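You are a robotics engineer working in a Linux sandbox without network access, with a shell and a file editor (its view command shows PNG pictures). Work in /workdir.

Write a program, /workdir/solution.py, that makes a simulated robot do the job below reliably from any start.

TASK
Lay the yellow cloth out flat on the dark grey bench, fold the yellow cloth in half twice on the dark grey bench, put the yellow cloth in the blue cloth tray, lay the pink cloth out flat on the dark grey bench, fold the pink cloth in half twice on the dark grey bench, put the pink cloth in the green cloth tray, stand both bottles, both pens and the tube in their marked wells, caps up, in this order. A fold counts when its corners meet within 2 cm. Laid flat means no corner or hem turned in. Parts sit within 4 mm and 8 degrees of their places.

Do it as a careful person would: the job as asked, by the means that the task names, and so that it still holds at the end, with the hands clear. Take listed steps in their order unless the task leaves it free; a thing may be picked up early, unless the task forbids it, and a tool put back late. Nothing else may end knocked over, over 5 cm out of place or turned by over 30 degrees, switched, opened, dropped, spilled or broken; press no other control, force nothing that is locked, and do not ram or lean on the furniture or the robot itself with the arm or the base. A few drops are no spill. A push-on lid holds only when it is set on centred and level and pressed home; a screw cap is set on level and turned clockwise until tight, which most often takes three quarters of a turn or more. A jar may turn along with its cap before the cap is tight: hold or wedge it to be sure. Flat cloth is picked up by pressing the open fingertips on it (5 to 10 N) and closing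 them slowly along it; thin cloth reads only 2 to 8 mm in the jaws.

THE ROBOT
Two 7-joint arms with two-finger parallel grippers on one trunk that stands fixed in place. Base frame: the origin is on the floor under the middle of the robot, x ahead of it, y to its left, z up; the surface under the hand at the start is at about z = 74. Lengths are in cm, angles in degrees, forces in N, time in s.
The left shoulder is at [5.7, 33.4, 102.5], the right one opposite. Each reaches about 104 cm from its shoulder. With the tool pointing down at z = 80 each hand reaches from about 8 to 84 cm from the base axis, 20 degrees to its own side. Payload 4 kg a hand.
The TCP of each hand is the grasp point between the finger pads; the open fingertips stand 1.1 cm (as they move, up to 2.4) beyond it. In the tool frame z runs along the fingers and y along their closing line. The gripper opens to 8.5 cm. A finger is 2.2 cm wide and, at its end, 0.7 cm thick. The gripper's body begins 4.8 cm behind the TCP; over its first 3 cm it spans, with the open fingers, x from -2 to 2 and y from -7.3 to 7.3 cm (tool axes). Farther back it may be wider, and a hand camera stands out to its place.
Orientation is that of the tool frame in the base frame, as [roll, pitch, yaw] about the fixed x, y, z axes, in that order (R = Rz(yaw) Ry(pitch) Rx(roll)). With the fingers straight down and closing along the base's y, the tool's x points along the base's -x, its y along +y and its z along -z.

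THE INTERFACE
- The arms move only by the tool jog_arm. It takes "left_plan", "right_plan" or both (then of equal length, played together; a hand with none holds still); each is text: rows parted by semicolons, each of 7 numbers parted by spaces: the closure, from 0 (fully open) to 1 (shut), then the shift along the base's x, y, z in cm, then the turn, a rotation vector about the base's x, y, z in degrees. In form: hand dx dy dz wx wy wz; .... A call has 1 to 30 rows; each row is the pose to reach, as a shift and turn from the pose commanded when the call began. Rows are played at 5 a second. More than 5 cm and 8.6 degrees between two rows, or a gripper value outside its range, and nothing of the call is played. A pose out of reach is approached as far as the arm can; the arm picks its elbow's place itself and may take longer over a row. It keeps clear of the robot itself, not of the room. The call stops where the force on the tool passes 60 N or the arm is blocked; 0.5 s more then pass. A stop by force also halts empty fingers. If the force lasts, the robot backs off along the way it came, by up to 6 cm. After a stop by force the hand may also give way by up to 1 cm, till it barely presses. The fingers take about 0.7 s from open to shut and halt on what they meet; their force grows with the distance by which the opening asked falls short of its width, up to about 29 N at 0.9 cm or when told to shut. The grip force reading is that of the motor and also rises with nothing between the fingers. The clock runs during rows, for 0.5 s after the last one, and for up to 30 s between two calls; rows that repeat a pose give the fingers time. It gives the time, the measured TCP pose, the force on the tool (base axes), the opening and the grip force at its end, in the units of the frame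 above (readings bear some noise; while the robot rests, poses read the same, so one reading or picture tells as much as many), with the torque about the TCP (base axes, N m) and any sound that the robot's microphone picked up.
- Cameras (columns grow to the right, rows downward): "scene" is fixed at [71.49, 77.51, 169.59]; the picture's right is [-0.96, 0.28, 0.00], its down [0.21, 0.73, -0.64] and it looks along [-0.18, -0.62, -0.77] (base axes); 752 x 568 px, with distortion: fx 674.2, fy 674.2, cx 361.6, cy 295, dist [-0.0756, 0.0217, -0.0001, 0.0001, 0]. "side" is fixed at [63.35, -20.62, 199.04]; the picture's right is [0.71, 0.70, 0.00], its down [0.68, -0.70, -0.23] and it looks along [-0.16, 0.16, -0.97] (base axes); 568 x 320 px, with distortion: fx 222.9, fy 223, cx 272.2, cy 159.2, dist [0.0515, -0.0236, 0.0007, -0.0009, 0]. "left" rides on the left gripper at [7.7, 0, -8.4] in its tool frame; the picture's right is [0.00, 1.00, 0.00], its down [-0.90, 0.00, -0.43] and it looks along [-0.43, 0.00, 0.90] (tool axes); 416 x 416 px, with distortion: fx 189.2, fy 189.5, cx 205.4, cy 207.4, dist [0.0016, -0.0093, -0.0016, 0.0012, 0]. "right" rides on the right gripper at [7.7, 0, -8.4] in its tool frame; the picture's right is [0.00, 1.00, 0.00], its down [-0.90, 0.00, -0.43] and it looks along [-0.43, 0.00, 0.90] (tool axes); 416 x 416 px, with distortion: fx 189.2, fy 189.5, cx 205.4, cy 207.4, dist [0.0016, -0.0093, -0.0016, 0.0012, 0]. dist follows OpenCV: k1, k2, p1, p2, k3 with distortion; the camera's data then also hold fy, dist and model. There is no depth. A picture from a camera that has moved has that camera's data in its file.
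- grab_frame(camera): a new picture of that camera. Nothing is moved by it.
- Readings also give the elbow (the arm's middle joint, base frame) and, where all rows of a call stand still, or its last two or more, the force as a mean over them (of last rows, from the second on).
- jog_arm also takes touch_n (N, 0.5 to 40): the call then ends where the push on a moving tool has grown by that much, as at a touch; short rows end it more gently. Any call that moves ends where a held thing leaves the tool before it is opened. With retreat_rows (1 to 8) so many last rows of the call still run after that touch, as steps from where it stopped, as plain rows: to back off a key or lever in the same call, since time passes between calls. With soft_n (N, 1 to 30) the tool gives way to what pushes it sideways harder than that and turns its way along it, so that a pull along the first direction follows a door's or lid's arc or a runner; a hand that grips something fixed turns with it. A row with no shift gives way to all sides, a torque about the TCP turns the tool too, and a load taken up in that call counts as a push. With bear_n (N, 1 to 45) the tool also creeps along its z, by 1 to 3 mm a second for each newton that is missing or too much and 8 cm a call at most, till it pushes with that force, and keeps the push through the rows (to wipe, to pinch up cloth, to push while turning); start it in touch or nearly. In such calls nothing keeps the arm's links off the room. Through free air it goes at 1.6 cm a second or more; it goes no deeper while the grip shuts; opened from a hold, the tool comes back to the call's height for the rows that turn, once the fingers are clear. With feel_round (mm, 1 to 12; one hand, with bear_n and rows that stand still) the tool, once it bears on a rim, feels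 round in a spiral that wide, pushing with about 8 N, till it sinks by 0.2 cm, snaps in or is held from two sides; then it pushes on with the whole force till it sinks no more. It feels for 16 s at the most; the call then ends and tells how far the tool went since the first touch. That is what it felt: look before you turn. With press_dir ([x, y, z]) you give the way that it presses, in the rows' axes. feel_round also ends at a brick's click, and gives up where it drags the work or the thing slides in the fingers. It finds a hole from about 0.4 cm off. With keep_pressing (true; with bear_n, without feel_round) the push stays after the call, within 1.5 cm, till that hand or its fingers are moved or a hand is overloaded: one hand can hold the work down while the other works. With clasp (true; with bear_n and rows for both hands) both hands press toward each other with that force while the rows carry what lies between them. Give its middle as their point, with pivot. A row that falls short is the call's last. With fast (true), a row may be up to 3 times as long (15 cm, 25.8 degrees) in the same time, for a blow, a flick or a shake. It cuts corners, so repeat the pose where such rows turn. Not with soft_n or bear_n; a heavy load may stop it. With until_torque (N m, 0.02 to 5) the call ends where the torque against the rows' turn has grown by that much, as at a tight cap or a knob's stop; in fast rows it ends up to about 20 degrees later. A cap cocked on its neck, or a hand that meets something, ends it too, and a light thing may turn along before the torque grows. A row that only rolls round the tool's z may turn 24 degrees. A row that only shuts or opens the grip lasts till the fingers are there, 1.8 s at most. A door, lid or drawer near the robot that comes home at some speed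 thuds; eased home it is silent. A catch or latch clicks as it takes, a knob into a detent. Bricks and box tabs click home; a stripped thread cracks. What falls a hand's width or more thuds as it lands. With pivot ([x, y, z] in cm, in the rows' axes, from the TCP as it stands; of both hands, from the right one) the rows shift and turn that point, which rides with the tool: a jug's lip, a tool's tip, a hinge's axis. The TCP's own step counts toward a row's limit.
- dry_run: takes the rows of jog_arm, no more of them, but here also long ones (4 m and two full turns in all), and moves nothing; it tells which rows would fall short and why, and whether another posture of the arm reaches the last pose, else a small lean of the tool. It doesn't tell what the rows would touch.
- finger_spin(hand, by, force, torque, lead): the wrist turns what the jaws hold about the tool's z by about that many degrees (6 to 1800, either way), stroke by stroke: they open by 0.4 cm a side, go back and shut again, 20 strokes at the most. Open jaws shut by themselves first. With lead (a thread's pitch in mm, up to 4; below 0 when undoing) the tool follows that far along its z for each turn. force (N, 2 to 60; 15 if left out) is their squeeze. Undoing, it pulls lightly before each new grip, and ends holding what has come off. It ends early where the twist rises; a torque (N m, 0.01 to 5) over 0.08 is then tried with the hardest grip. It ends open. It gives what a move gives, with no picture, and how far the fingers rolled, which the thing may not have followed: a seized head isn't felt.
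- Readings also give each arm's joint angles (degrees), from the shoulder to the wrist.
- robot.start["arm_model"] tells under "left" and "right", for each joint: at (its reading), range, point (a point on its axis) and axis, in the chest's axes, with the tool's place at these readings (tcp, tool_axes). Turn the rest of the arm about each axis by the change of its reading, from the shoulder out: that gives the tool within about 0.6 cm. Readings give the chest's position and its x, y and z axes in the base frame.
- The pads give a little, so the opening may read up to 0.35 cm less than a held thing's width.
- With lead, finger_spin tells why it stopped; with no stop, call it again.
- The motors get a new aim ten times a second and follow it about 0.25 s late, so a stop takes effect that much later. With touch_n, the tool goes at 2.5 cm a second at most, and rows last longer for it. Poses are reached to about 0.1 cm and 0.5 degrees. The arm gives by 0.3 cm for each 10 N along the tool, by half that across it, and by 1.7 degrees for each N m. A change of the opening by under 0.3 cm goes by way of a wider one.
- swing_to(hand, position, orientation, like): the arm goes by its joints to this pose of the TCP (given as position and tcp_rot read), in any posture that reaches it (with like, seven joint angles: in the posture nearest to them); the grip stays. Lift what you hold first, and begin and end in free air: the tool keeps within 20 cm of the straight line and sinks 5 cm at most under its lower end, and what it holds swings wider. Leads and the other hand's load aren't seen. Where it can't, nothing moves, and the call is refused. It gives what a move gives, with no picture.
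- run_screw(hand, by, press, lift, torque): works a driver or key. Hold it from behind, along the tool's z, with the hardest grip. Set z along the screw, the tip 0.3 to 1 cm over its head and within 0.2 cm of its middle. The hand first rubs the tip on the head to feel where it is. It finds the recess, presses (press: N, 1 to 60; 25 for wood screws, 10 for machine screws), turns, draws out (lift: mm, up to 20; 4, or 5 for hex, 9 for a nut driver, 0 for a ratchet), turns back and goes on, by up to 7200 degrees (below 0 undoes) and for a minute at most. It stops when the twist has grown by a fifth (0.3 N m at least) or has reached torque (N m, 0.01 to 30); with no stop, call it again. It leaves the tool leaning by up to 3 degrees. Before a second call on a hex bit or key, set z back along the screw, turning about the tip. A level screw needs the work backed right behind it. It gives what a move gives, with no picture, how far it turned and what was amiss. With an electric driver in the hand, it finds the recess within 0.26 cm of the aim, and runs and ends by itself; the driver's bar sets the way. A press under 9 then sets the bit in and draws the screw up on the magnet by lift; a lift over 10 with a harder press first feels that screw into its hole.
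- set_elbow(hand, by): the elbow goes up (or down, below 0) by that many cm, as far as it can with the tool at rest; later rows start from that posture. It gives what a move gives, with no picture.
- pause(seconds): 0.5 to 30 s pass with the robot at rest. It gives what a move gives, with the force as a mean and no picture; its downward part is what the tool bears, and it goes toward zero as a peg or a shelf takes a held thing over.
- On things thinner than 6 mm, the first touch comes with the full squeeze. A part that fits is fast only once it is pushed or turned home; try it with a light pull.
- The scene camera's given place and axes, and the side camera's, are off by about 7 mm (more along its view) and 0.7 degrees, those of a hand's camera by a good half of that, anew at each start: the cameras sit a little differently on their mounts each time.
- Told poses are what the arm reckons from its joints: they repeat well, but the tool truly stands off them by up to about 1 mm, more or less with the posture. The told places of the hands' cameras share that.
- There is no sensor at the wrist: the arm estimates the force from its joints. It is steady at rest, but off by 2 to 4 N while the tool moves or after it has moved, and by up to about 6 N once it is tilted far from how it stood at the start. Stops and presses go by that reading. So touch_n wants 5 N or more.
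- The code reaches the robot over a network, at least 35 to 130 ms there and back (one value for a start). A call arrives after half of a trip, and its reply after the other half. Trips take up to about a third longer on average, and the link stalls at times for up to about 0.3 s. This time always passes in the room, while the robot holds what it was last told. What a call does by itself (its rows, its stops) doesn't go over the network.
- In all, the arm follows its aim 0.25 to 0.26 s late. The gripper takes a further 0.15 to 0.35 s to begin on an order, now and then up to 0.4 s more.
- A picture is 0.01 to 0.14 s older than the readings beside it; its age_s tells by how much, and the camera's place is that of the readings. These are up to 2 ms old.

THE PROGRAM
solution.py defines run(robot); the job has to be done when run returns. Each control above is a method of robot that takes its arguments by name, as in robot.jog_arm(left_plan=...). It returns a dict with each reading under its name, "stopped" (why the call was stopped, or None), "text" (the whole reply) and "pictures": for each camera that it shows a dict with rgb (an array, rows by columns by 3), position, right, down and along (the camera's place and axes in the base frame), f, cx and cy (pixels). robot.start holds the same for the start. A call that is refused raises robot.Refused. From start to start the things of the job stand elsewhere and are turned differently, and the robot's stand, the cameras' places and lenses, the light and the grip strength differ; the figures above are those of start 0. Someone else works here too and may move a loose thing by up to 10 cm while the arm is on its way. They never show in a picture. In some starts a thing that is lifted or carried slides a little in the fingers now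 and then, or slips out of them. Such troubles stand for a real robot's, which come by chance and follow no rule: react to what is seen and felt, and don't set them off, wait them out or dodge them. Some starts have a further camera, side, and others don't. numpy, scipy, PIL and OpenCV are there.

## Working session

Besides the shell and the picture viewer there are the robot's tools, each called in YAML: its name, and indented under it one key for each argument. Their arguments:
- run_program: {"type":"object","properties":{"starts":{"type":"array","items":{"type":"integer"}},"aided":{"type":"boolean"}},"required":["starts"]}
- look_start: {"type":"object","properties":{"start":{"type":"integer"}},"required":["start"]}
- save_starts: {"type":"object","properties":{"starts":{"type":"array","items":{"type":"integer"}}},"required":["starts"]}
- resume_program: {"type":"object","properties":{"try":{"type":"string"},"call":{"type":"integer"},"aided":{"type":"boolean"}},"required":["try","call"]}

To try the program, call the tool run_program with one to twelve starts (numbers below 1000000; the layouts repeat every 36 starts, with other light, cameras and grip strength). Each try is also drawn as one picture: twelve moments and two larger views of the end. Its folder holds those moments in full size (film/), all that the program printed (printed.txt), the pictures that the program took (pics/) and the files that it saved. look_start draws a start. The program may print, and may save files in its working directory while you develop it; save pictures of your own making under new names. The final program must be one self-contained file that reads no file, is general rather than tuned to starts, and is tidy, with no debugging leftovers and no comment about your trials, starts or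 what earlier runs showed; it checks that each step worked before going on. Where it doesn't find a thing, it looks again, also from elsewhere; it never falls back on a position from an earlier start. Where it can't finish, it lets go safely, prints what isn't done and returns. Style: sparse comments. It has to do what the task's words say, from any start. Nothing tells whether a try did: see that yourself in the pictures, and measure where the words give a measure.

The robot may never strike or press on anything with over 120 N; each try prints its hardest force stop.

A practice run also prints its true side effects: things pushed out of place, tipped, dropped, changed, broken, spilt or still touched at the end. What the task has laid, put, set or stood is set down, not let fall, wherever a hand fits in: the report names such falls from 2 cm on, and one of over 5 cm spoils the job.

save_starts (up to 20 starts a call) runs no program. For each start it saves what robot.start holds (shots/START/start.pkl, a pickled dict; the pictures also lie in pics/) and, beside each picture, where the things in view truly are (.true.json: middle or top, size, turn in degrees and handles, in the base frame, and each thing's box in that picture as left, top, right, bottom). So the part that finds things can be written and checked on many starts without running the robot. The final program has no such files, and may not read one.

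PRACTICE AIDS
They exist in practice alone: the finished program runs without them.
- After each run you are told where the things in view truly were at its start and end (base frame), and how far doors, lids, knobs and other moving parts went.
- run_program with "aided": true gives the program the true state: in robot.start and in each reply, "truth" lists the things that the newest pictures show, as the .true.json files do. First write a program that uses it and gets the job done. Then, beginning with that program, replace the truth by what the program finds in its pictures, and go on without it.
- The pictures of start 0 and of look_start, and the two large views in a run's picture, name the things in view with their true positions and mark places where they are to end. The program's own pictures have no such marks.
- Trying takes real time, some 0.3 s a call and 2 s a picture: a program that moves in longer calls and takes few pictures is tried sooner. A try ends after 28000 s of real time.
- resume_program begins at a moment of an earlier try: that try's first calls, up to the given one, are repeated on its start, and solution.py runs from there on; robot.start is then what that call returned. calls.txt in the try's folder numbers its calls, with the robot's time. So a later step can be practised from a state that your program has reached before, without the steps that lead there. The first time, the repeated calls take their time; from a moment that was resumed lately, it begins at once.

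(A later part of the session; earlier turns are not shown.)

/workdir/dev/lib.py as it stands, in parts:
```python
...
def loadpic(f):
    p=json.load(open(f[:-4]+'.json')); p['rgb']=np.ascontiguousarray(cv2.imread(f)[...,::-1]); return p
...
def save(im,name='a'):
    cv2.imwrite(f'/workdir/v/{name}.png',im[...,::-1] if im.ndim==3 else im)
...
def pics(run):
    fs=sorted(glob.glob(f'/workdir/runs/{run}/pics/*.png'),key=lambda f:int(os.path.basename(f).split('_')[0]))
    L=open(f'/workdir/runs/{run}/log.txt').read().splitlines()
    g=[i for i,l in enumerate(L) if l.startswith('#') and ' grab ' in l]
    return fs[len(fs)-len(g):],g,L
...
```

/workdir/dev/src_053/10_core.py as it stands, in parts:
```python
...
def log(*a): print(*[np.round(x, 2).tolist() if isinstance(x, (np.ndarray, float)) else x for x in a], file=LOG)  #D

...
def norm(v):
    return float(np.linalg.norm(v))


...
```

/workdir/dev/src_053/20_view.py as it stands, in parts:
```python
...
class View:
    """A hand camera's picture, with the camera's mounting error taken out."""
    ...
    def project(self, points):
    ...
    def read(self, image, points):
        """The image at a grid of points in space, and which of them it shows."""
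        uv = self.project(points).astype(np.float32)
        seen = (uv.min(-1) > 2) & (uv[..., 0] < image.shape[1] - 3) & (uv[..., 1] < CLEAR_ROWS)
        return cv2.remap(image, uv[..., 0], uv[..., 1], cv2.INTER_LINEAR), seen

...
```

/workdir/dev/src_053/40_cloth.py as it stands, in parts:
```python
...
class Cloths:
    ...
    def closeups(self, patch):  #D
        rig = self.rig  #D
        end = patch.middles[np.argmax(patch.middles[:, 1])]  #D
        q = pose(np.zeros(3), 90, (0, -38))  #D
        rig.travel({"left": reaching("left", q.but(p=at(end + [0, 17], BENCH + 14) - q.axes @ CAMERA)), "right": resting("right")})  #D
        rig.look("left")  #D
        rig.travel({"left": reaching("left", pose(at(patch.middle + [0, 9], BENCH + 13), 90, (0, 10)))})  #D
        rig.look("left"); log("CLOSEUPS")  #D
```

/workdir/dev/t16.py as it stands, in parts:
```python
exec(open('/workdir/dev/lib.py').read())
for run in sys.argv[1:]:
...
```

```bash
cd /workdir; cat dev/lib.py; cat dev/cfg.py; cat dev/x9.py | head -60
```

```text
import sys,glob,json,pickle,os,numpy as np,cv2
os.chdir('/workdir/v')
exec(''.join(open(f).read() for f in sorted(glob.glob('/workdir/src/*.py'))))
def log(*a): print(*[np.round(x, 2).tolist() if isinstance(x, (np.ndarray, float)) else x for x in a])
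def loadpic(f):
    p=json.load(open(f[:-4]+'.json')); p['rgb']=np.ascontiguousarray(cv2.imread(f)[...,::-1]); return p
def truth(s): return json.load(open(f'/workdir/shots/{s%36}/all.json'))
def survey(run,hand):
    vs=[View(p,h,np.zeros(6)) for h,p in pickle.load(open(f'/workdir/runs/{run}/views.pkl','rb')) if h==hand]
    return vs
def save(im,name='a'):
    cv2.imwrite(f'/workdir/v/{name}.png',im[...,::-1] if im.ndim==3 else im)
def states(run):
    """(call, colour, views, true corners) for each SEEN of a run"""
    run=glob.glob('/workdir/runs/'+run)[0]
    f=open(run+'/seen.pkl','rb'); seen=[]
    while True:
        try: seen.append(pickle.load(f))
        except EOFError: break
    L=open(run+'/log.txt').read().splitlines()
    mounts=dict(zip(HANDS,[np.array(eval(l[6:l.index(']')+1])) for l in L if l.startswith('mount')]))
    grabs=[int(l.split()[0][1:]) for l in L if l.startswith('#') and ' grab ' in l]
    fs=sorted(glob.glob(run+'/pics/*.png'),key=lambda f:int(os.path.basename(f).split('_')[0])); fs=fs[len(fs)-len(grabs):]
    out={}
    for n,col,rim,c in seen:
        vs=[]
        for k in (n-1,n):
            if k in grabs:
                f=fs[grabs.index(k)]; h=f.split('_')[-1][:-4]
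                if h in HANDS: vs.append(View(loadpic(f),h,mounts.get(h,np.zeros(6))))
        out[n]=(col,vs,c)
    return out
def crop(im,m,half=19,S=300):
    M=np.array([[-2*half/S/CELL,0,(m[1]+half-MAP_CORNER[1])/CELL],[0,-2*half/S/CELL,(m[0]+half-MAP_CORNER[0])/CELL]])
    return cv2.warpAffine(im,M,(S,S),flags=cv2.INTER_LINEAR|cv2.WARP_INVERSE_MAP)
def px(p,m,half=19,S=300): return (int((m[1]-p[1]+half)/(2*half)*S),int((m[0]-p[0]+half)/(2*half)*S))
def pics(run):
    fs=sorted(glob.glob(f'/workdir/runs/{run}/pics/*.png'),key=lambda f:int(os.path.basename(f).split('_')[0]))
    L=open(f'/workdir/runs/{run}/log.txt').read().splitlines()
    g=[i for i,l in enumerate(L) if l.startswith('#') and ' grab ' in l]
    return fs[len(fs)-len(g):],g,L
def before(run,key):
    """(line, picture file, mount, block) for each log line that starts with key"""
    fs,g,L=pics(run); out=[]; mount=np.zeros(6); block=None
    for i,l in enumerate(L):
        if l.startswith('wells'): mount=np.array(eval(l.split('mount ')[1].split(' misses')[0])); block=Block(*eval(l.split('block ')[1].split(' mount')[0]))
        if l.startswith(key): out.append((l,fs[max(j for j,x in enumerate(g) if x<i)],mount,block))
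    return out
# cfg.py RUNDIR -> dev/cur.py with that run's mounts, zone and obstacles source
import sys,re
out={}
for run in sys.argv[1:]:
    L=open(f'/workdir/runs/{run}/log.txt').read().splitlines()
    m=[eval(l[6:l.index(']')+1]) for l in L if l.startswith('mount')][:2]
    z=[l for l in L if l.startswith('zone')][0]
    clocks=[float(re.search(r't=([\d.]+)',l)[1]) for l in L if l.startswith('#')]
    out[run]=(m,eval(z[5:z.index(']')+1]),float(z.split()[-1]),clocks)
open('/workdir/dev/cur.py','w').write('RUNS=%r\n'%out+'''
def resume(robot, colour="yellow"):
    t = robot.start["clock"]
    name = min(RUNS, key=lambda r: min(abs(c - t) for c in RUNS[r][3]) + (0 if not ONLY or r in ONLY else 9))
    mounts, zone, edge, _ = RUNS[name]
    job = Job(Rig(robot)); rig, c = job.rig, job.cloths
    rig.mount = dict(zip(HANDS, map(np.array, mounts)))
    c.centre, c.near_edge, c.colour = np.array(zone), edge, colour
    y = zone[1] - 17.5
    for k, x in (("green", edge + 3.5), ("blue", edge + 26)):
        job.trays[k] = np.array([[x, y], [x + 19.5, y], [x + 19.5, y - 19.5], [x, y - 19.5]])
    job.kit.obstacles = lambda: np.zeros((0, 4))
    job.note_obstacles()
    print("resumed", name)
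    return job, rig, c
ONLY = ()
''')

def corners(c):
    t = c.rig.thing(c.colour + " cloth")
    return np.array(t["own_corners"]) if t else np.zeros((4, 3))

def fold_plan(c, patch, span, apart=10.4):
    rig = c.rig
    lines = [(patch.middles[k], patch.middles[k + 2]) for k in (0, 1)]
    a, b = min(lines, key=lambda line: norm(line[1] - line[0]))
    along = unit(b - a); inset = (norm(b - a) - apart) / 2
    ends = [Spot(xy, [across(along)], True, span) for xy in (a + inset * along, b - inset * along)]
    choices = [(*c.pair_plan(spots, 180), spots) for spots in (dict(zip(HANDS, ends)), dict(zip(HANDS, ends[::-1])))]
    _, plan, spots = min(choices, key=lambda choice: choice[0])
    c.hover(plan)
    views = {h: rig.look(h) for h in HANDS}
    shift = sum(c.to_middle(patch, views[h], spots[h]) for h in HANDS) / 2
    return {h: q.shifted(at(shift, 0)) for h, q in plan.items()}, (a + b) / 2

def run(robot):
    job, rig, c = resume(robot)
    patch = c.observe("yellow", level=BENCH + 0.4)
    k0 = corners(c)
    plan, mid = fold_plan(c, patch, SPAN)
    side = min(HANDS, key=lambda h: abs(plan[h].p[0] - k0[:, 0].mean()))
    print("open side", side, "corners", k0.tolist(), "mid", np.round(plan[side].p, 1))
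    def shot(what):
        rig.look(side); k = corners(c)
        print(what, "w %.2f %.2f" % (rig.width(side), rig.width(OTHER[side])), "F", np.round(rig.force(side)), "M", rig.now[side + "_moment"], "in", np.round(np.abs(k0[:, 1] - mid[1]) - np.abs(k[:, 1] - mid[1]), 1), "z", np.round(k[:, 2] - 74, 1))
    P = dict(PRESS, bear_n=FORCE)
    rig.move({h: [q.shifted([0, 0, 4]), q.shifted([0, 0, 0.8])] for h, q in plan.items()})
    rig.play({h: [rig.pose(h)] * 6 for h in plan}, **P)
    shot("pressed")
    last = SPAN
    for w in STAGES:
        rig.play({h: [rig.pose(h).but(grip=closure(v)) for v in (*np.linspace(last, w, 4)[1:], w)] for h in plan}, **P)
        shot("to %.1f" % w); last = w
    rig.play({h: [rig.pose(h).shifted([0, 0, UNPIN])] * 2 for h in plan})
    shot("unpinned")
    c.shut(plan, 3)
    shot("shut")
    poses = c.hang(np.zeros(2), at(mid, BENCH + 17), 180)
    shot("hanging")
    if poses and LAND:
        ways, way, lean = c.runway(poses, False, 54)
        c.carry(ways, step=2.5); shot("laid")
        c.release(HANDS, way, lean)
        c.observe("yellow", level=BENCH + 0.8)
        print(corners(c).tolist())
SPAN, FORCE, STAGES, UNPIN, LAND = 4.5, 8, (3.3, 2.2, 1.3), 0.4, True
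ONLY = ("050_start11",)
```

```bash
cd /workdir && cat > dev/f3.py <<'E'
import sys,re,glob,ast,numpy as np
np.set_printoptions(precision=1,suppress=True,linewidth=220)
for d in sorted(glob.glob(f'runs/{sys.argv[1]}_start*')):
    L=open(d+'/log.txt').read().split('\n')
    for i,l in enumerate(L):
        if l.startswith('FOLD False'):
            n=[x for x in L[:i] if x.startswith('#')][-1].split()[0]
            prev=[x for x in L[:i] if x.startswith('SEEN')][-1]
            c0=np.array(ast.literal_eval(prev.split(' at ')[1]))
            print(d[5:],n,l[:200]); print('   before',c0.ravel())
            for x in L[i+1:]:
                if x.startswith('SPY') and '[[' in x:
                    c=np.array(ast.literal_eval(x[x.index('[['):])); print('   %-7s'%x.split()[1],(c-[c[:,0].mean(),c[:,1].max(),74]).ravel(), c[:,:2].mean(0))
                if x.startswith('SEEN'):
                    c=np.array(ast.literal_eval(x.split(' at ')[1])); print('   seen   ',(c-[c[:,0].mean(),c[:,1].max(),74]).ravel(), c[:,:2].mean(0), x.split(' TRUE')[0][5:]); break
E
python3 dev/f3.py 053
```

```text
053_start0 #192 FOLD False variant 1 [([41.8, -1.0, 76.5], 179, [16.0, -0.0]), ([53.4, -1.1, 76.5], -181, [-16.0, 0.0])]
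   before [ 41.2 -14.6  74.2  41.2  13.1  74.1  40.8  13.2  74.2  41.2 -14.4  74.9]
   hanging [ 0.  -1.6  2.3  0.2 -1.   2.7 -0.5  0.   3.3  0.2 -3.4  3.1] [41.9 18.6]
   laid    [-0.3 -0.2  0.1 -0.4  0.   0.2 -0.7 -0.2  0.5  1.3 -3.1  0.1] [41.9  6.5]
   seen    [-0.3 -0.2  0.1 -0.3  0.   0.2 -0.6 -0.2  0.6  1.3 -3.1  0.1] [41.9  6.5] yellow area 195 notch 0.34 [13.6, 13.7, 13.6, 14.1] dent 0.22 whole 
053_start13 #102 FOLD False variant 1 [([38.4, -1.0, 76.5], 181, [16.0, 0.0]), ([50.0, -0.9, 76.5], -179, [-16.0, -0.0])]
   before [ 50.4  12.9  74.2  50.7  12.7  74.1  50.1 -14.5  74.1  50.9 -14.3  74.6]
   hanging [ 0.1  0.   3.5  0.1 -0.6  2.7 -0.2 -1.1  2.6  0.1 -1.7  3.1] [56.3 18.1]
   laid    [-0.3 -0.2  0.5 -0.2  0.   0.2 -0.6 -0.2  0.1  1.  -2.5  0.1] [56.7  6.5]
   seen    [-0.3 -0.3  0.5 -0.2  0.   0.2 -0.5 -0.2  0.1  1.  -2.5  0.1] [56.6  6.8] yellow area 194 notch 1.49 [12.9, 13.5, 15.0, 14.2] dent 0.19 whole 
053_start17 #100 FOLD False variant 0 [([39.8, -10.7, 76.5], 180, [16.0, -0.0]), ([51.4, -10.7, 76.5], -180, [-16.0, 0.0])]
   before [ 38.9   3.3  74.1  39.2 -24.3  74.1  39.  -24.7  74.3  39.2   2.6  74.3]
   hanging [ 0.1 -0.3  2.7  0.2 -1.6  2.7 -0.2 -2.4  2.9 -0.2  0.   3.9] [45.5  8.7]
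   laid    [-0.2  0.   0.2  0.4 -0.2  0.1 -0.2 -1.2  0.1  0.1 -0.7  0.7] [45. -3.]
   seen    [-0.1  0.   0.2  0.5 -0.2  0.1 -0.4 -1.2  0.1  0.  -0.8  0.7] [45.2 -2.4] yellow area 189 notch 0.5 [13.1, 13.5, 13.8, 14.3] dent 0.22 whole 
053_start17 #267 FOLD False variant 1 [([39.8, -10.7, 76.5], 180, [16.0, 0.0]), ([51.5, -10.7, 76.5], -180, [-16.0, -0.0])]
   before [ 39.  -24.8  74.2  38.9   2.7  74.1  39.6   3.6  74.1  39.8 -23.8  74.1]
   hanging [-1.8 -3.1  3.1 -1.8  0.   4.2  1.1 -1.7  0.6  2.5 -3.9  0.5] [28.9  8.7]
   laid    [-2.7 -3.1  0.1 -1.8 -2.6  0.1  0.8  0.   0.1  3.6 -2.4  0.1] [29.8 -2.2]
   seen    [-2.6 -3.2  0.1 -1.8 -2.6  0.2  0.8  0.   0.2  3.8 -2.4  0.1] [29.6 -2.1] pink area 203 notch 3.08 [16.2, 12.7, 13.8, 15.1] dent 1.28 CUT 
053_start17 #374 FOLD False variant 0 [([39.8, -10.8, 76.5], 181, [16.0, 0.0]), ([51.4, -10.7, 76.5], -179, [-16.0, -0.0])]
   before [ 40.  -24.7  74.1  39.3   3.   74.1  38.9   3.3  74.4  39.4 -23.8  74.1]
   hanging [ 0.6 -1.7  1.7  1.4 -1.   1.5 -1.1  0.   3.4 -0.9 -2.7  4.1] [28.3  8.9]
   laid    [ 0.8 -0.5  0.1  1.4  0.   0.1 -1.2 -1.7  0.8 -1.  -2.7  0.4] [28.1 -2.2]
   seen    [ 0.8 -0.5  0.1  1.4  0.   0.1 -1.2 -1.7  0.9 -1.  -2.7  0.4] [28.1 -2. ] pink area 198 notch 1.64 [13.8, 13.9, 13.2, 15.2] dent 0.2 CUT 
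053_start21 #322 FOLD False variant 0 [([44.3, -10.7, 76.5], 180, [16.0, 0.0]), ([55.9, -10.7, 76.5], -180, [-16.0, -0.0])]
   before [ 56.6 -24.9  74.1  57.    2.7  74.5  57.1   3.   74.7  57.  -24.3  74.1]
   hanging [-1.5 -3.1  0.1 -3.1 -1.4  0.5  2.4  0.   3.9  2.2 -3.5  3.1] [40.4  9.2]
   laid    [-1.7 -0.5  0.4 -3.1  0.   3.2  2.4 -2.5  0.8  2.5 -2.9  0.4] [40.3 -2. ]
   seen    [-2.1  0.   0.1 -3.1 -0.4  1.5  2.6 -3.5  0.6  2.7 -3.8  0.4] [40.1 -1.4] yellow area 178 notch 2.0 [11.5, 14.4, 11.8, 17.1] dent 1.23 CUT 
053_start24 #338 FOLD False variant 0 [([42.2, -6.0, 76.5], 180, [16.0, -0.0]), ([53.9, -6.0, 76.5], -180, [-16.0, 0.0])]
   before [ 54.7   7.7  74.1  54.9   7.9  74.2  55.  -19.4  74.3  54.7 -19.9  74.1]
   hanging [-0.3  0.   3.   0.4 -0.2  3.9 -0.2 -4.2  3.3  0.2 -2.   2.9] [58.5 14.5]
   laid    [-0.1  0.   0.4  0.2 -0.5  0.4  0.1 -1.4  0.1 -0.3 -0.1  0.3] [58.7  1.8]
   seen    [-0.1  0.   0.4  0.2 -0.4  0.4  0.2 -1.4  0.1 -0.2 -0.1  0.3] [58.5  2.3] yellow area 192 notch 0.37 [13.8, 13.5, 13.7, 13.9] dent 0.14 whole 
053_start28 #128 FOLD False variant 1 [([44.0, 4.0, 76.5], 182, [16.0, 1.0]), ([55.7, 4.4, 76.5], -178, [-16.0, -1.0])]
   before [43.1 17.8 74.1 42.9 17.9 74.7 43.2 -9.7 74.2 43.1 -9.5 74.1]
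   hanging [ 0.4 -1.4  2.5 -0.2  0.   3.6 -0.  -2.4  2.5 -0.1 -1.5  2.3] [39.5 24.9]
   laid    [ 0.2  0.   0.5  0.1 -0.4  1.1 -0.2 -0.9  0.1 -0.  -0.3  0.4] [39.  12.3]
   seen    [ 0.2  0.   0.4  0.1 -0.4  1.1 -0.2 -0.9  0.1 -0.  -0.3  0.4] [39.1 12.5] yellow area 191 notch 0.6 [13.4, 13.8, 13.4, 13.8] dent 0.16 whole 
053_start28 #326 FOLD False variant 0 [([44.0, 4.0, 76.5], 180, [16.0, 0.0]), ([55.6, 4.0, 76.5], -180, [-16.0, -0.0])]
   before [42.9 18.2 74.1 43.  -9.4 74.1 42.9 -9.5 74.4 42.9 17.8 74.3]
   hanging [ 0.6 -0.3  1.3  2.2 -2.4  0.8 -0.9 -3.9  2.7 -1.8  0.   3.9] [37.1 24.5]
   laid    [ 0.6  0.   0.1  3.5 -1.8  0.1 -2.2 -3.1  0.1 -2.  -2.8  0.2] [37.4 12.7]
   seen    [ 0.6  0.   0.1  3.5 -1.8  0.1 -2.2 -3.1  0.1 -2.  -2.9  0.2] [37.4 12.8] pink area 211 notch 1.92 [13.8, 13.5, 14.2, 16.8] dent 0.52 whole 
053_start3 #173 FOLD False variant 0 [([42.4, -5.5, 76.5], 180, [16.0, -0.0]), ([54.1, -5.5, 76.5], -180, [-16.0, 0.0])]
   before [ 55.    8.7  74.1  54.8 -19.1  74.1  54.9 -19.4  74.8  55.    8.2  74.7]
   hanging [-2.2 -2.1  0.2 -1.7 -4.2  0.1  1.7 -4.4  2.9  2.1  0.   4. ] [55.9 15. ]
   laid    [-1.4  0.   0.1 -2.6 -0.7  0.2  2.3 -3.4  0.1  1.8 -2.6  0.4] [56.5  3.5]
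   seen    [-1.3  0.   0.1 -2.6 -0.6  0.2  2.2 -3.4  0.1  1.8 -2.6  0.5] [56.5  3.7] yellow area 206 notch 2.62 [13.7, 13.9, 16.2, 14.1] dent 0.65 whole 
053_start35 #93 FOLD False variant 1 [([41.8, 4.3, 76.5], 181, [16.0, 0.0]), ([53.5, 4.4, 76.5], -179, [-16.0, -0.0])]
   before [41.3 18.1 74.3 41.  -9.3 74.7 41.  -9.5 74.1 41.7 17.9 74.1]
   hanging [ 0.   0.   3.4 -0.2 -3.1  3.2 -0.4 -0.2  2.6  0.5 -0.1  2.8] [40.  24.9]
   laid    [ 0.1 -0.3  0.5 -0.5 -1.6  0.1 -0.2 -0.1  0.3  0.6  0.   0.4] [39.4 12.2]
   seen    [ 0.2 -0.3  0.5 -0.5 -1.5  0.1 -0.1 -0.1  0.3  0.6  0.   0.4] [39.5 12.4] yellow area 194 notch 0.41 [14.1, 13.9, 13.7, 13.5] dent 0.2 whole 
053_start35 #204 FOLD False variant 0 [([41.8, 4.3, 76.5], 181, [16.0, 0.0]), ([53.5, 4.5, 76.5], -179, [-16.0, -0.0])]
   before [40.8 -9.5 74.2 41.  17.7 74.5 41.4 18.2 74.5 41.  -9.2 74.1]
   hanging [-2.1 -2.8  3.2 -2.2  0.   4.1  1.3 -0.5  0.8  3.  -4.7  0.1] [31.6 23.5]
   laid    [-3.2 -3.5  0.4 -2.5 -3.3  0.3  0.6  0.   0.6  5.2 -3.9  0.1] [32.  12.3]
   seen    [-3.3 -3.4  0.3 -2.6 -3.2  0.3  0.5  0.   0.7  5.3 -3.9  0.1] [32.  12.5] pink area 212 notch 2.96 [13.1, 14.0, 15.5, 16.7] dent 2.56 whole 
053_start35 #370 FOLD False variant 1 [([41.9, 4.4, 76.5], 180, [16.0, -0.0]), ([53.6, 4.4, 76.5], -180, [-16.0, 0.0])]
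   before [41.  -9.2 74.1 41.  17.9 74.1 41.  18.5 74.5 41.2 -9.  75.4]
   hanging [ 0.1 -1.3  2.5 -0.1 -1.2  2.7 -0.5  0.   3.2  0.3 -3.5  3. ] [29.6 23.8]
   laid    [ 0.  -0.4  0.2  0.1 -0.1  0.3 -0.1  0.   0.9 -0.1 -1.3  0.1] [29.1 12.1]
   seen    [ 0.  -0.4  0.2  0.1  0.   0.3 -0.1  0.   0.9  0.  -1.3  0.1] [29.1 12.2] pink area 196 notch 0.43 [13.8, 13.5, 13.8, 14.2] dent 0.2 whole 
053_start4 #114 FOLD False variant 1 [([38.4, -0.6, 76.5], 179, [16.0, -0.0]), ([50.1, -0.7, 76.5], -181, [-16.0, 0.0])]
   before [ 50.9 -14.2  74.2  51.   12.7  75.6  50.9  13.3  74.1  50.7 -14.3  74.1]
   hanging [ 0.  -2.9  2.6  0.3  0.   4.  -0.2 -1.3  2.3 -0.1 -1.9  2.3] [56.3 18.9]
   laid    [ 0.2 -1.2  0.1  0.  -1.1  1.9  0.   0.   0.5 -0.2 -0.3  0.2] [56.7  7.2]
   seen    [ 0.2 -1.2  0.1  0.  -1.   1.8  0.   0.   0.5 -0.2 -0.3  0.2] [56.6  7.5] yellow area 189 notch 0.45 [13.4, 13.8, 13.4, 13.8] dent 0.22 whole 
053_start4 #261 FOLD False variant 0 [([38.5, -0.9, 76.5], 182, [16.0, 0.0]), ([50.1, -0.5, 76.5], -178, [-16.0, -0.0])]
   before [ 51.  -14.1  74.2  51.   13.4  74.3  51.   13.5  74.1  50.8 -14.3  74.1]
   hanging [-0.4 -1.7  2.7  0.4  0.   3.5  0.1 -0.9  2.5 -0.2 -1.2  2.6] [48.5 19.8]
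   laid    [-0.2 -1.1  0.1  0.2 -0.2  0.7  0.2  0.   0.2 -0.4 -0.3  0.1] [48.7  7.3]
   seen    [-0.2 -1.1  0.1  0.2 -0.3  0.7  0.2  0.   0.2 -0.4 -0.3  0.1] [48.7  7.6] pink area 188 notch 0.41 [13.2, 13.8, 13.2, 13.8] dent 0.21 whole 
053_start7 #190 FOLD False variant 1 [([41.8, -5.1, 76.5], 180, [16.0, -0.0]), ([53.5, -5.1, 76.5], -180, [-16.0, 0.0])]
   before [ 40.8   8.7  74.4  41.1   8.3  74.2  41.1 -18.9  74.1  40.9 -19.   74.4]
   hanging [-0.4  0.   3.2  0.1 -0.4  2.8 -0.  -1.3  2.5  0.4 -2.2  2.7] [33.8 14.7]
   laid    [-0.1 -0.1  0.8  0.3  0.   0.7  0.1 -0.2  0.2 -0.4 -1.3  0.1] [33.4  2.8]
   seen    [-0.1 -0.1  0.8  0.3  0.   0.7  0.1 -0.2  0.2 -0.4 -1.3  0.1] [33.5  3.1] yellow area 194 notch 0.52 [13.7, 13.8, 13.6, 13.8] dent 0.22 whole 
053_start7 #312 FOLD False variant 0 [([41.8, -5.0, 76.5], 180, [16.0, 0.0]), ([53.4, -5.0, 76.5], -180, [-16.0, -0.0])]
   before [ 41.2   8.6  74.2  41.3   9.   74.1  41.3 -18.3  74.1  41.3 -18.6  74.2]
   hanging [-0.3  0.   4.1  0.2 -0.8  3.2  0.3 -3.   2.7 -0.  -3.2  3.7] [29.3 15.5]
   laid    [-0.2 -0.3  0.6  0.1  0.   0.6  0.3 -0.1  0.4 -0.1 -1.   0.3] [29.1  2.6]
   seen    [-0.2 -0.3  0.6  0.1  0.   0.6  0.2 -0.1  0.4 -0.1 -1.1  0.3] [29.2  2.8] pink area 197 notch 0.72 [14.4, 14.1, 13.5, 13.7] dent 0.33 whole 
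```

```bash
cd /workdir && cat > dev/cu.py <<'E'
exec(open('/workdir/dev/lib.py').read())
import ast
tiles=[]
for run in sys.argv[1].split(','):
    fs,g,L=pics(run)
    for i,l in enumerate(L):
        if l.startswith('CLOSEUPS'):
            js=[j for j,x in enumerate(g) if x<i][-2:]
            seen=[x for x in L[:i] if x.startswith('SEEN')][-1]
            c=np.array(ast.literal_eval(seen.split(' at ')[1]))
            m=np.array([eval(l[6:l.index(']')+1]) for l in L if l.startswith('mount')][0])
            for j in js:
                v=View(loadpic(fs[j]),'left',m)
                uv=v.project(c); u=uv.mean(0)
                S=300; half=45
                M=np.array([[2*half/S,0,u[0]-half],[0,2*half/S,u[1]-half]])
                im=cv2.warpAffine(v.rgb,M,(S,S),flags=cv2.INTER_CUBIC|cv2.WARP_INVERSE_MAP)
                for k,p in enumerate(uv): cv2.circle(im,tuple(np.int32((p-u+half)*S/2/half)),2,(255,0,0) if k==c[:,2].argmin() else (0,0,255),-1)
                cv2.putText(im,run[4:]+' q%.1f'%max(np.linalg.norm(a[:2]-b[:2]) for a in c for b in c),(3,14),0,0.5,(255,255,255),1)
                tiles.append(im)
while len(tiles)%4: tiles.append(tiles[0]*0)
save(np.vstack([np.hstack(tiles[i:i+4]) for i in range(0,len(tiles),4)]))
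E
python3 dev/cu.py 053_start0,053_start13,053_start35,053_start7,053_start24 && echo ok
```

```text
ok
```

View /workdir/v/a.png

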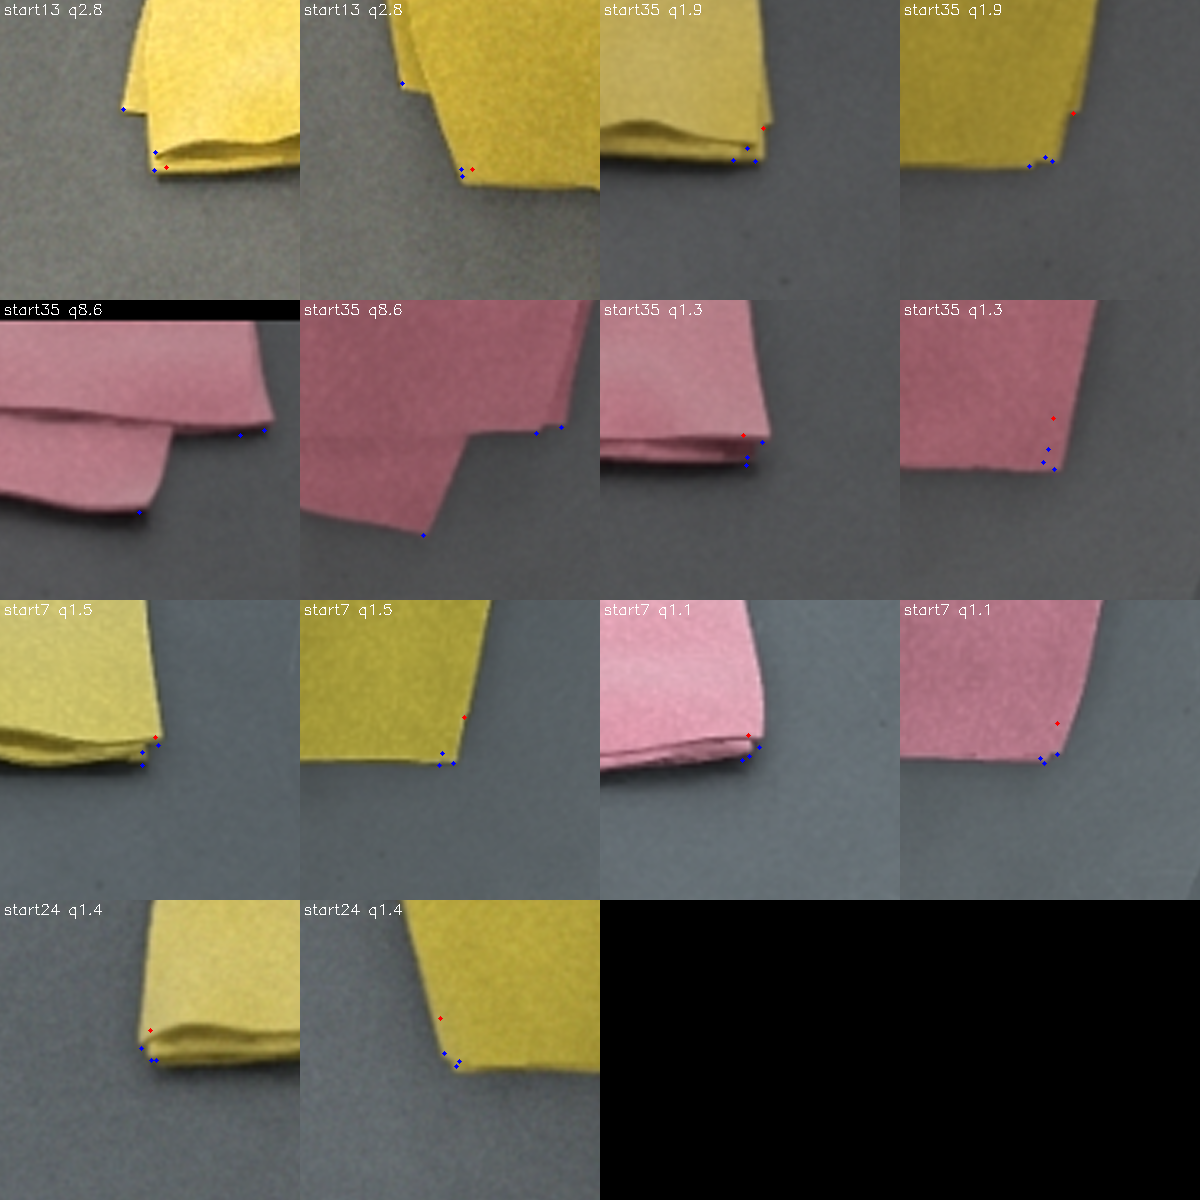

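```bash
cd /workdir; ls runs | cut -d_ -f1 | uniq -c | tail -12; for r in 049 050 051 052; do python3 dev/f3.py $r 2>&1 | grep -E "start|hanging|seen" | cut -c1-150; done
```

```text
      1 042
      1 043
      1 044
      1 045
      1 046
      1 047
      2 048
      1 049
     12 050
      1 051
      1 052
     12 053
050_start1 #347 FOLD False variant 7.2 [([42.3, -0.6, 75.8], 0, [8.0, 0.0]), ([53.1, -0.6, 75.8], -180, [-8.0, -0.0])]
   hanging [-0.4  0.   5.  -0.4 -3.9  5.   0.7 -1.5  2.8  0.1 -1.8  4.1] [48.3 18.5]
   seen    [-0.5 -1.1  1.   0.9 -5.5  0.1  0.1  0.   0.2 -0.5 -1.   0.4] [48.2  5.2] yellow area 193 notch 0.8 [13.2, 13.6, 13.8, 14.3] dent 0.22 whol
050_start11 #92 FOLD False variant 7.2 [([38.2, -15.3, 75.8], 0, [8.0, 0.0]), ([49.0, -15.3, 75.8], -180, [-8.0, -0.0])]
   hanging [ 2.  -0.6  1.5  1.3  0.   3.5 -1.9 -2.7  4.5 -1.4 -1.9  4.4] [37.5  4.8]
   seen    [ 2.   0.   0.1  1.2 -1.4  0.7 -2.  -4.2  0.1 -1.1 -3.4  0.1] [37.2 -7.5] yellow area 207 notch 2.79 [13.6, 12.2, 16.4, 16.4] dent 1.9 whol
050_start11 #228 FOLD False variant 7.2 [([38.1, -15.3, 75.8], 0, [8.0, -0.0]), ([49.0, -15.3, 75.8], -180, [-8.0, 0.0])]
   hanging [ 2.1 -1.4  2.2  0.1 -1.2  5.4 -1.1  0.   5.4 -1.  -3.4  4.9] [36.8  4.6]
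   seen    [ 2.2  0.   0.3 -0.1 -2.5  0.1 -0.9 -2.2  0.4 -1.1 -3.5  0.3] [36.5 -8.2] yellow area 199 notch 2.48 [13.7, 12.7, 14.0, 16.1] dent 0.22 who
050_start11 #486 FOLD False variant 7.2 [([38.0, -15.9, 75.8], 2, [8.0, 0.0]), ([48.9, -15.4, 75.8], -178, [-8.0, -0.0])]
   hanging [-0.8 -2.3  4.7 -0.4  0.   5.8 -0.5 -1.9  4.7  1.5 -2.7  4.7] [36.5  3.8]
   seen    [-1.3 -2.8  0.1 -0.6  0.   0.2 -0.6 -0.2  0.1  2.7 -0.8  0.1] [36.5 -9.4] yellow area 197 notch 1.78 [13.8, 13.8, 15.1, 14.4] dent 0.89 who
050_start20 #96 FOLD False variant 7.2 [([38.8, -0.8, 75.8], 1, [8.0, 0.0]), ([49.6, -0.7, 75.8], -179, [-8.0, -0.0])]
   hanging [-2.1 -0.3  1.8  0.4 -1.7  4.4  1.  -2.4  4.6  0.6  0.   5.7] [49.9 20. ]
   seen    [-2.3  0.   0.1  0.5 -3.2  0.5  1.2 -4.1  0.1  0.6 -3.3  0.7] [49.6  6.2] yellow area 205 notch 3.15 [12.9, 13.4, 17.4, 14.7] dent 2.32 who
050_start20 #221 FOLD False variant 7.2 [([38.7, -1.0, 75.8], 0, [8.0, -0.0]), ([49.5, -1.0, 75.8], -180, [-8.0, 0.0])]
   hanging [ 1.4 -3.8  5.2  0.1 -6.5  5.8 -0.7  0.   5.6 -0.8 -0.7  5. ] [51.5 17.9]
   seen    [ 1.2 -0.7  0.2  0.8 -1.7  0.1 -1.  -0.1  0.7 -1.1  0.   0.6] [51.9  5.2] yellow area 196 notch 1.12 [13.6, 14.4, 15.8, 12.6] dent 0.27 who
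050_start20 #437 FOLD False variant 7.2 [([38.7, -0.9, 75.8], -1, [8.0, -0.0]), ([49.6, -1.1, 75.8], -181, [-8.0, 0.0])]
   hanging [-0.1 -3.1  4.8 -0.6 -2.8  4.4 -0.1 -0.6  5.   0.8  0.   6.9] [50.9 19.2]
   seen    [ 0.2 -1.   0.1 -0.4  0.   0.1  0.  -0.1  0.2  0.1  0.   0.3] [51.  5.] yellow area 181 notch 0.51 [13.3, 12.2, 13.7, 13.8] dent 0.19 whole
050_start26 #156 FOLD False variant 7.2 [([42.2, -5.6, 75.8], 0, [8.0, 0.0]), ([53.1, -5.6, 75.8], -180, [-8.0, -0.0])]
   hanging [-1.3  0.   4.3 -0.1 -5.5  5.7  0.8 -1.2  2.7  0.6 -0.7  3.1] [48.4 13.3]
   seen    [-1.5 -1.4  0.1  0.4 -6.3  0.1  0.8 -1.   0.1  0.1  0.   0.1] [47.7  1.2] yellow area 203 notch 1.22 [13.5, 14.8, 14.0, 14.8] dent 0.28 who
050_start30 #452 FOLD False variant 7.2 [([42.2, -5.5, 75.8], 1, [8.0, 0.0]), ([53.0, -5.4, 75.8], -179, [-8.0, -0.0])]
   hanging [ 2.7 -0.7  2.  -0.2  0.   4.4 -1.7 -3.1  4.5 -0.8 -2.6  4.4] [46.9 13.4]
   seen    [ 2.4  0.   0.1  0.1 -2.2  1.8 -1.8 -3.8  0.1 -0.8 -3.   0.2] [46.6  1. ] yellow area 208 notch 3.35 [13.4, 12.8, 15.8, 16.6] dent 2.18 who
050_start33 #126 FOLD False variant 7.2 [([41.9, -0.7, 75.8], 2, [8.0, 0.0]), ([52.7, -0.3, 75.8], -178, [-8.0, -0.0])]
   hanging [-0.6 -3.2  4.4  0.  -2.5  4.4  0.1 -0.9  4.1  0.3  0.   4.8] [48.1 19.4]
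   seen    [-0.6 -1.4  0.1  0.1 -0.5  0.3  0.2  0.   0.5  0.3 -0.3  0.7] [48.   5.8] yellow area 190 notch 0.65 [13.3, 13.9, 13.7, 13.6] dent 0.19 who
050_start33 #285 FOLD False variant 7.2 [([42.2, -0.6, 75.8], -2, [8.0, -0.0]), ([53.1, -0.9, 75.8], -182, [-8.0, 0.0])]
   seen    [-0.7 -3.4  0.3  0.1 -1.2  0.1 -0.8  0.   0.4  1.3 -6.   0.1] [47.6  0.1] pink area 147 notch 5.64 [13.2, 15.3, 13.2, 15.3] dent 4.0 whole 
050_start33 #381 FOLD False variant 7.2 [([42.9, -0.9, 75.8], -1, [8.0, -0.0]), ([53.7, -1.0, 75.8], -181, [-8.0, 0.0])]
   hanging [-0.7 -2.1  4.5  0.7  0.   3.9 -0.6 -0.3  5.7  0.5 -4.   5. ] [40.3 19.6]
   seen    [-0.9 -1.8  0.1  0.2  0.   0.2 -0.8 -1.5  0.4  1.5 -4.3  0.1] [40.7  5.9] pink area 190 notch 1.18 [13.4, 12.9, 14.1, 15.1] dent 0.19 whole
050_start44 #204 FOLD False variant 7.2 [([43.0, -5.6, 75.8], -1, [8.0, -0.0]), ([53.9, -5.7, 75.8], -181, [-8.0, 0.0])]
   seen    [ 1.4 -4.9  0.1 -0.3  0.   0.1  2.  -4.2  0.1 -3.1 -5.6  0.1] [60.4 -4.1] yellow area 131 notch 2.49 [9.4, 16.7, 10.5, 11.6] dent 0.75 whol
050_start44 #517 FOLD False variant 7.2 [([42.8, -5.7, 75.8], 3, [8.0, 0.0]), ([53.6, -5.2, 75.8], -177, [-8.0, -0.0])]
   hanging [-2.2 -2.6  1.6  1.6 -4.1  5.4  2.1  0.   5.5 -1.5 -2.   5.2] [55.8 12.3]
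050_start47 #177 FOLD False variant 7.2 [([38.1, -15.5, 75.8], -1, [8.0, -0.0]), ([48.9, -15.6, 75.8], -181, [-8.0, 0.0])]
   hanging [-0.7 -2.1  3.7  1.3 -0.6  3.6 -0.6  0.   5.5  0.1 -4.6  4.9] [35.6  3.6]
   seen    [-0.6 -0.7  0.1  1.8  0.   0.2 -0.2 -1.6  0.4 -1.2 -3.1  0.2] [35.6 -8.7] yellow area 201 notch 1.15 [13.4, 12.9, 14.7, 15.9] dent 0.21 who
050_start47 #480 FOLD False variant 7.2 [([37.7, -15.2, 75.8], -1, [8.0, -0.0]), ([48.6, -15.3, 75.8], -181, [-8.0, 0.0])]
   hanging [-1.  -4.8  5.1 -1.5 -4.4  4.7  0.8 -0.5  4.   1.9  0.   5.8] [38.   6.3]
   seen    [-1.1 -3.7  0.1 -1.  -2.3  0.6 -0.2  0.   0.4  2.2 -0.5  1.4] [37.5 -8.9] yellow area 187 notch 1.03 [13.4, 12.2, 13.9, 15.3] dent 0.17 who
050_start5 #114 FOLD False variant 7.2 [([42.2, -5.3, 75.8], 0, [8.0, 0.0]), ([53.1, -5.3, 75.8], -180, [-8.0, -0.0])]
   seen    [ -0.5  -4.2   0.1  -0.   -3.2   0.1  -0.5   0.    0.1   1.  -11.2   0.1] [48.2 -7. ] yellow area 159 notch 2.14 [9.3, 12.6, 17.3, 15.8] de
050_start5 #292 FOLD False variant 7.2 [([42.3, -5.2, 75.8], -1, [8.0, -0.0]), ([53.1, -5.3, 75.8], -181, [-8.0, 0.0])]
   hanging [-1.3 -0.2  5.1 -0.2 -1.6  4.7  2.4 -1.3  1.5 -0.9  0.   4.9] [48.4 14.6]
   seen    [-1.2 -2.9  0.4 -0.4 -3.8  0.1  2.5  0.   0.1 -0.8 -2.8  0.3] [48.1  1.7] yellow area 202 notch 3.26 [13.4, 13.1, 14.6, 16.6] dent 2.2 whol
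050_start52 #131 FOLD False variant 7.2 [([42.2, -5.7, 75.8], 0, [8.0, 0.0]), ([53.0, -5.7, 75.8], -180, [-8.0, -0.0])]
   hanging [ 2.1 -3.1  1.3 -0.9  0.   5.2 -0.5 -3.8  4.4 -0.8 -2.6  4.3] [48.8 13.6]
   seen    [ 2.2  0.   0.1 -0.5 -3.   1.1 -1.1 -4.4  0.1 -0.8 -3.6  0.3] [48.4  1.8] yellow area 209 notch 3.17 [13.5, 13.2, 15.0, 17.6] dent 2.19 who
050_start52 #315 FOLD False variant 7.2 [([42.0, -5.7, 75.8], 0, [8.0, -0.0]), ([52.9, -5.7, 75.8], -180, [-8.0, 0.0])]
   hanging [ 0.4 -2.6  3.   0.6 -0.5  4.4 -0.2  0.   5.  -0.7 -4.   4.5] [49.  15.2]
   seen    [ 0.5  0.   0.2  0.5 -0.5  0.5 -0.2 -0.3  1.2 -0.8 -2.   0.1] [49.2  2. ] yellow area 189 notch 1.29 [13.6, 12.9, 14.3, 14.0] dent 0.21 who
050_start59 #77 FOLD False variant 7.2 [([44.8, -10.8, 75.8], 0, [8.0, 0.0]), ([55.7, -10.8, 75.8], -180, [-8.0, -0.0])]
   hanging [-0.8  0.   3.7 -0.1 -0.5  4.7  0.8 -3.1  5.2  0.1  0.   7.1] [49.   9.1]
   seen    [-1.1  0.   0.1  0.4 -2.5  0.4  1.4 -4.1  0.1 -0.8 -2.   0.6] [49.9 -5.3] yellow area 196 notch 1.96 [14.0, 13.9, 13.3, 15.3] dent 0.45 who
```

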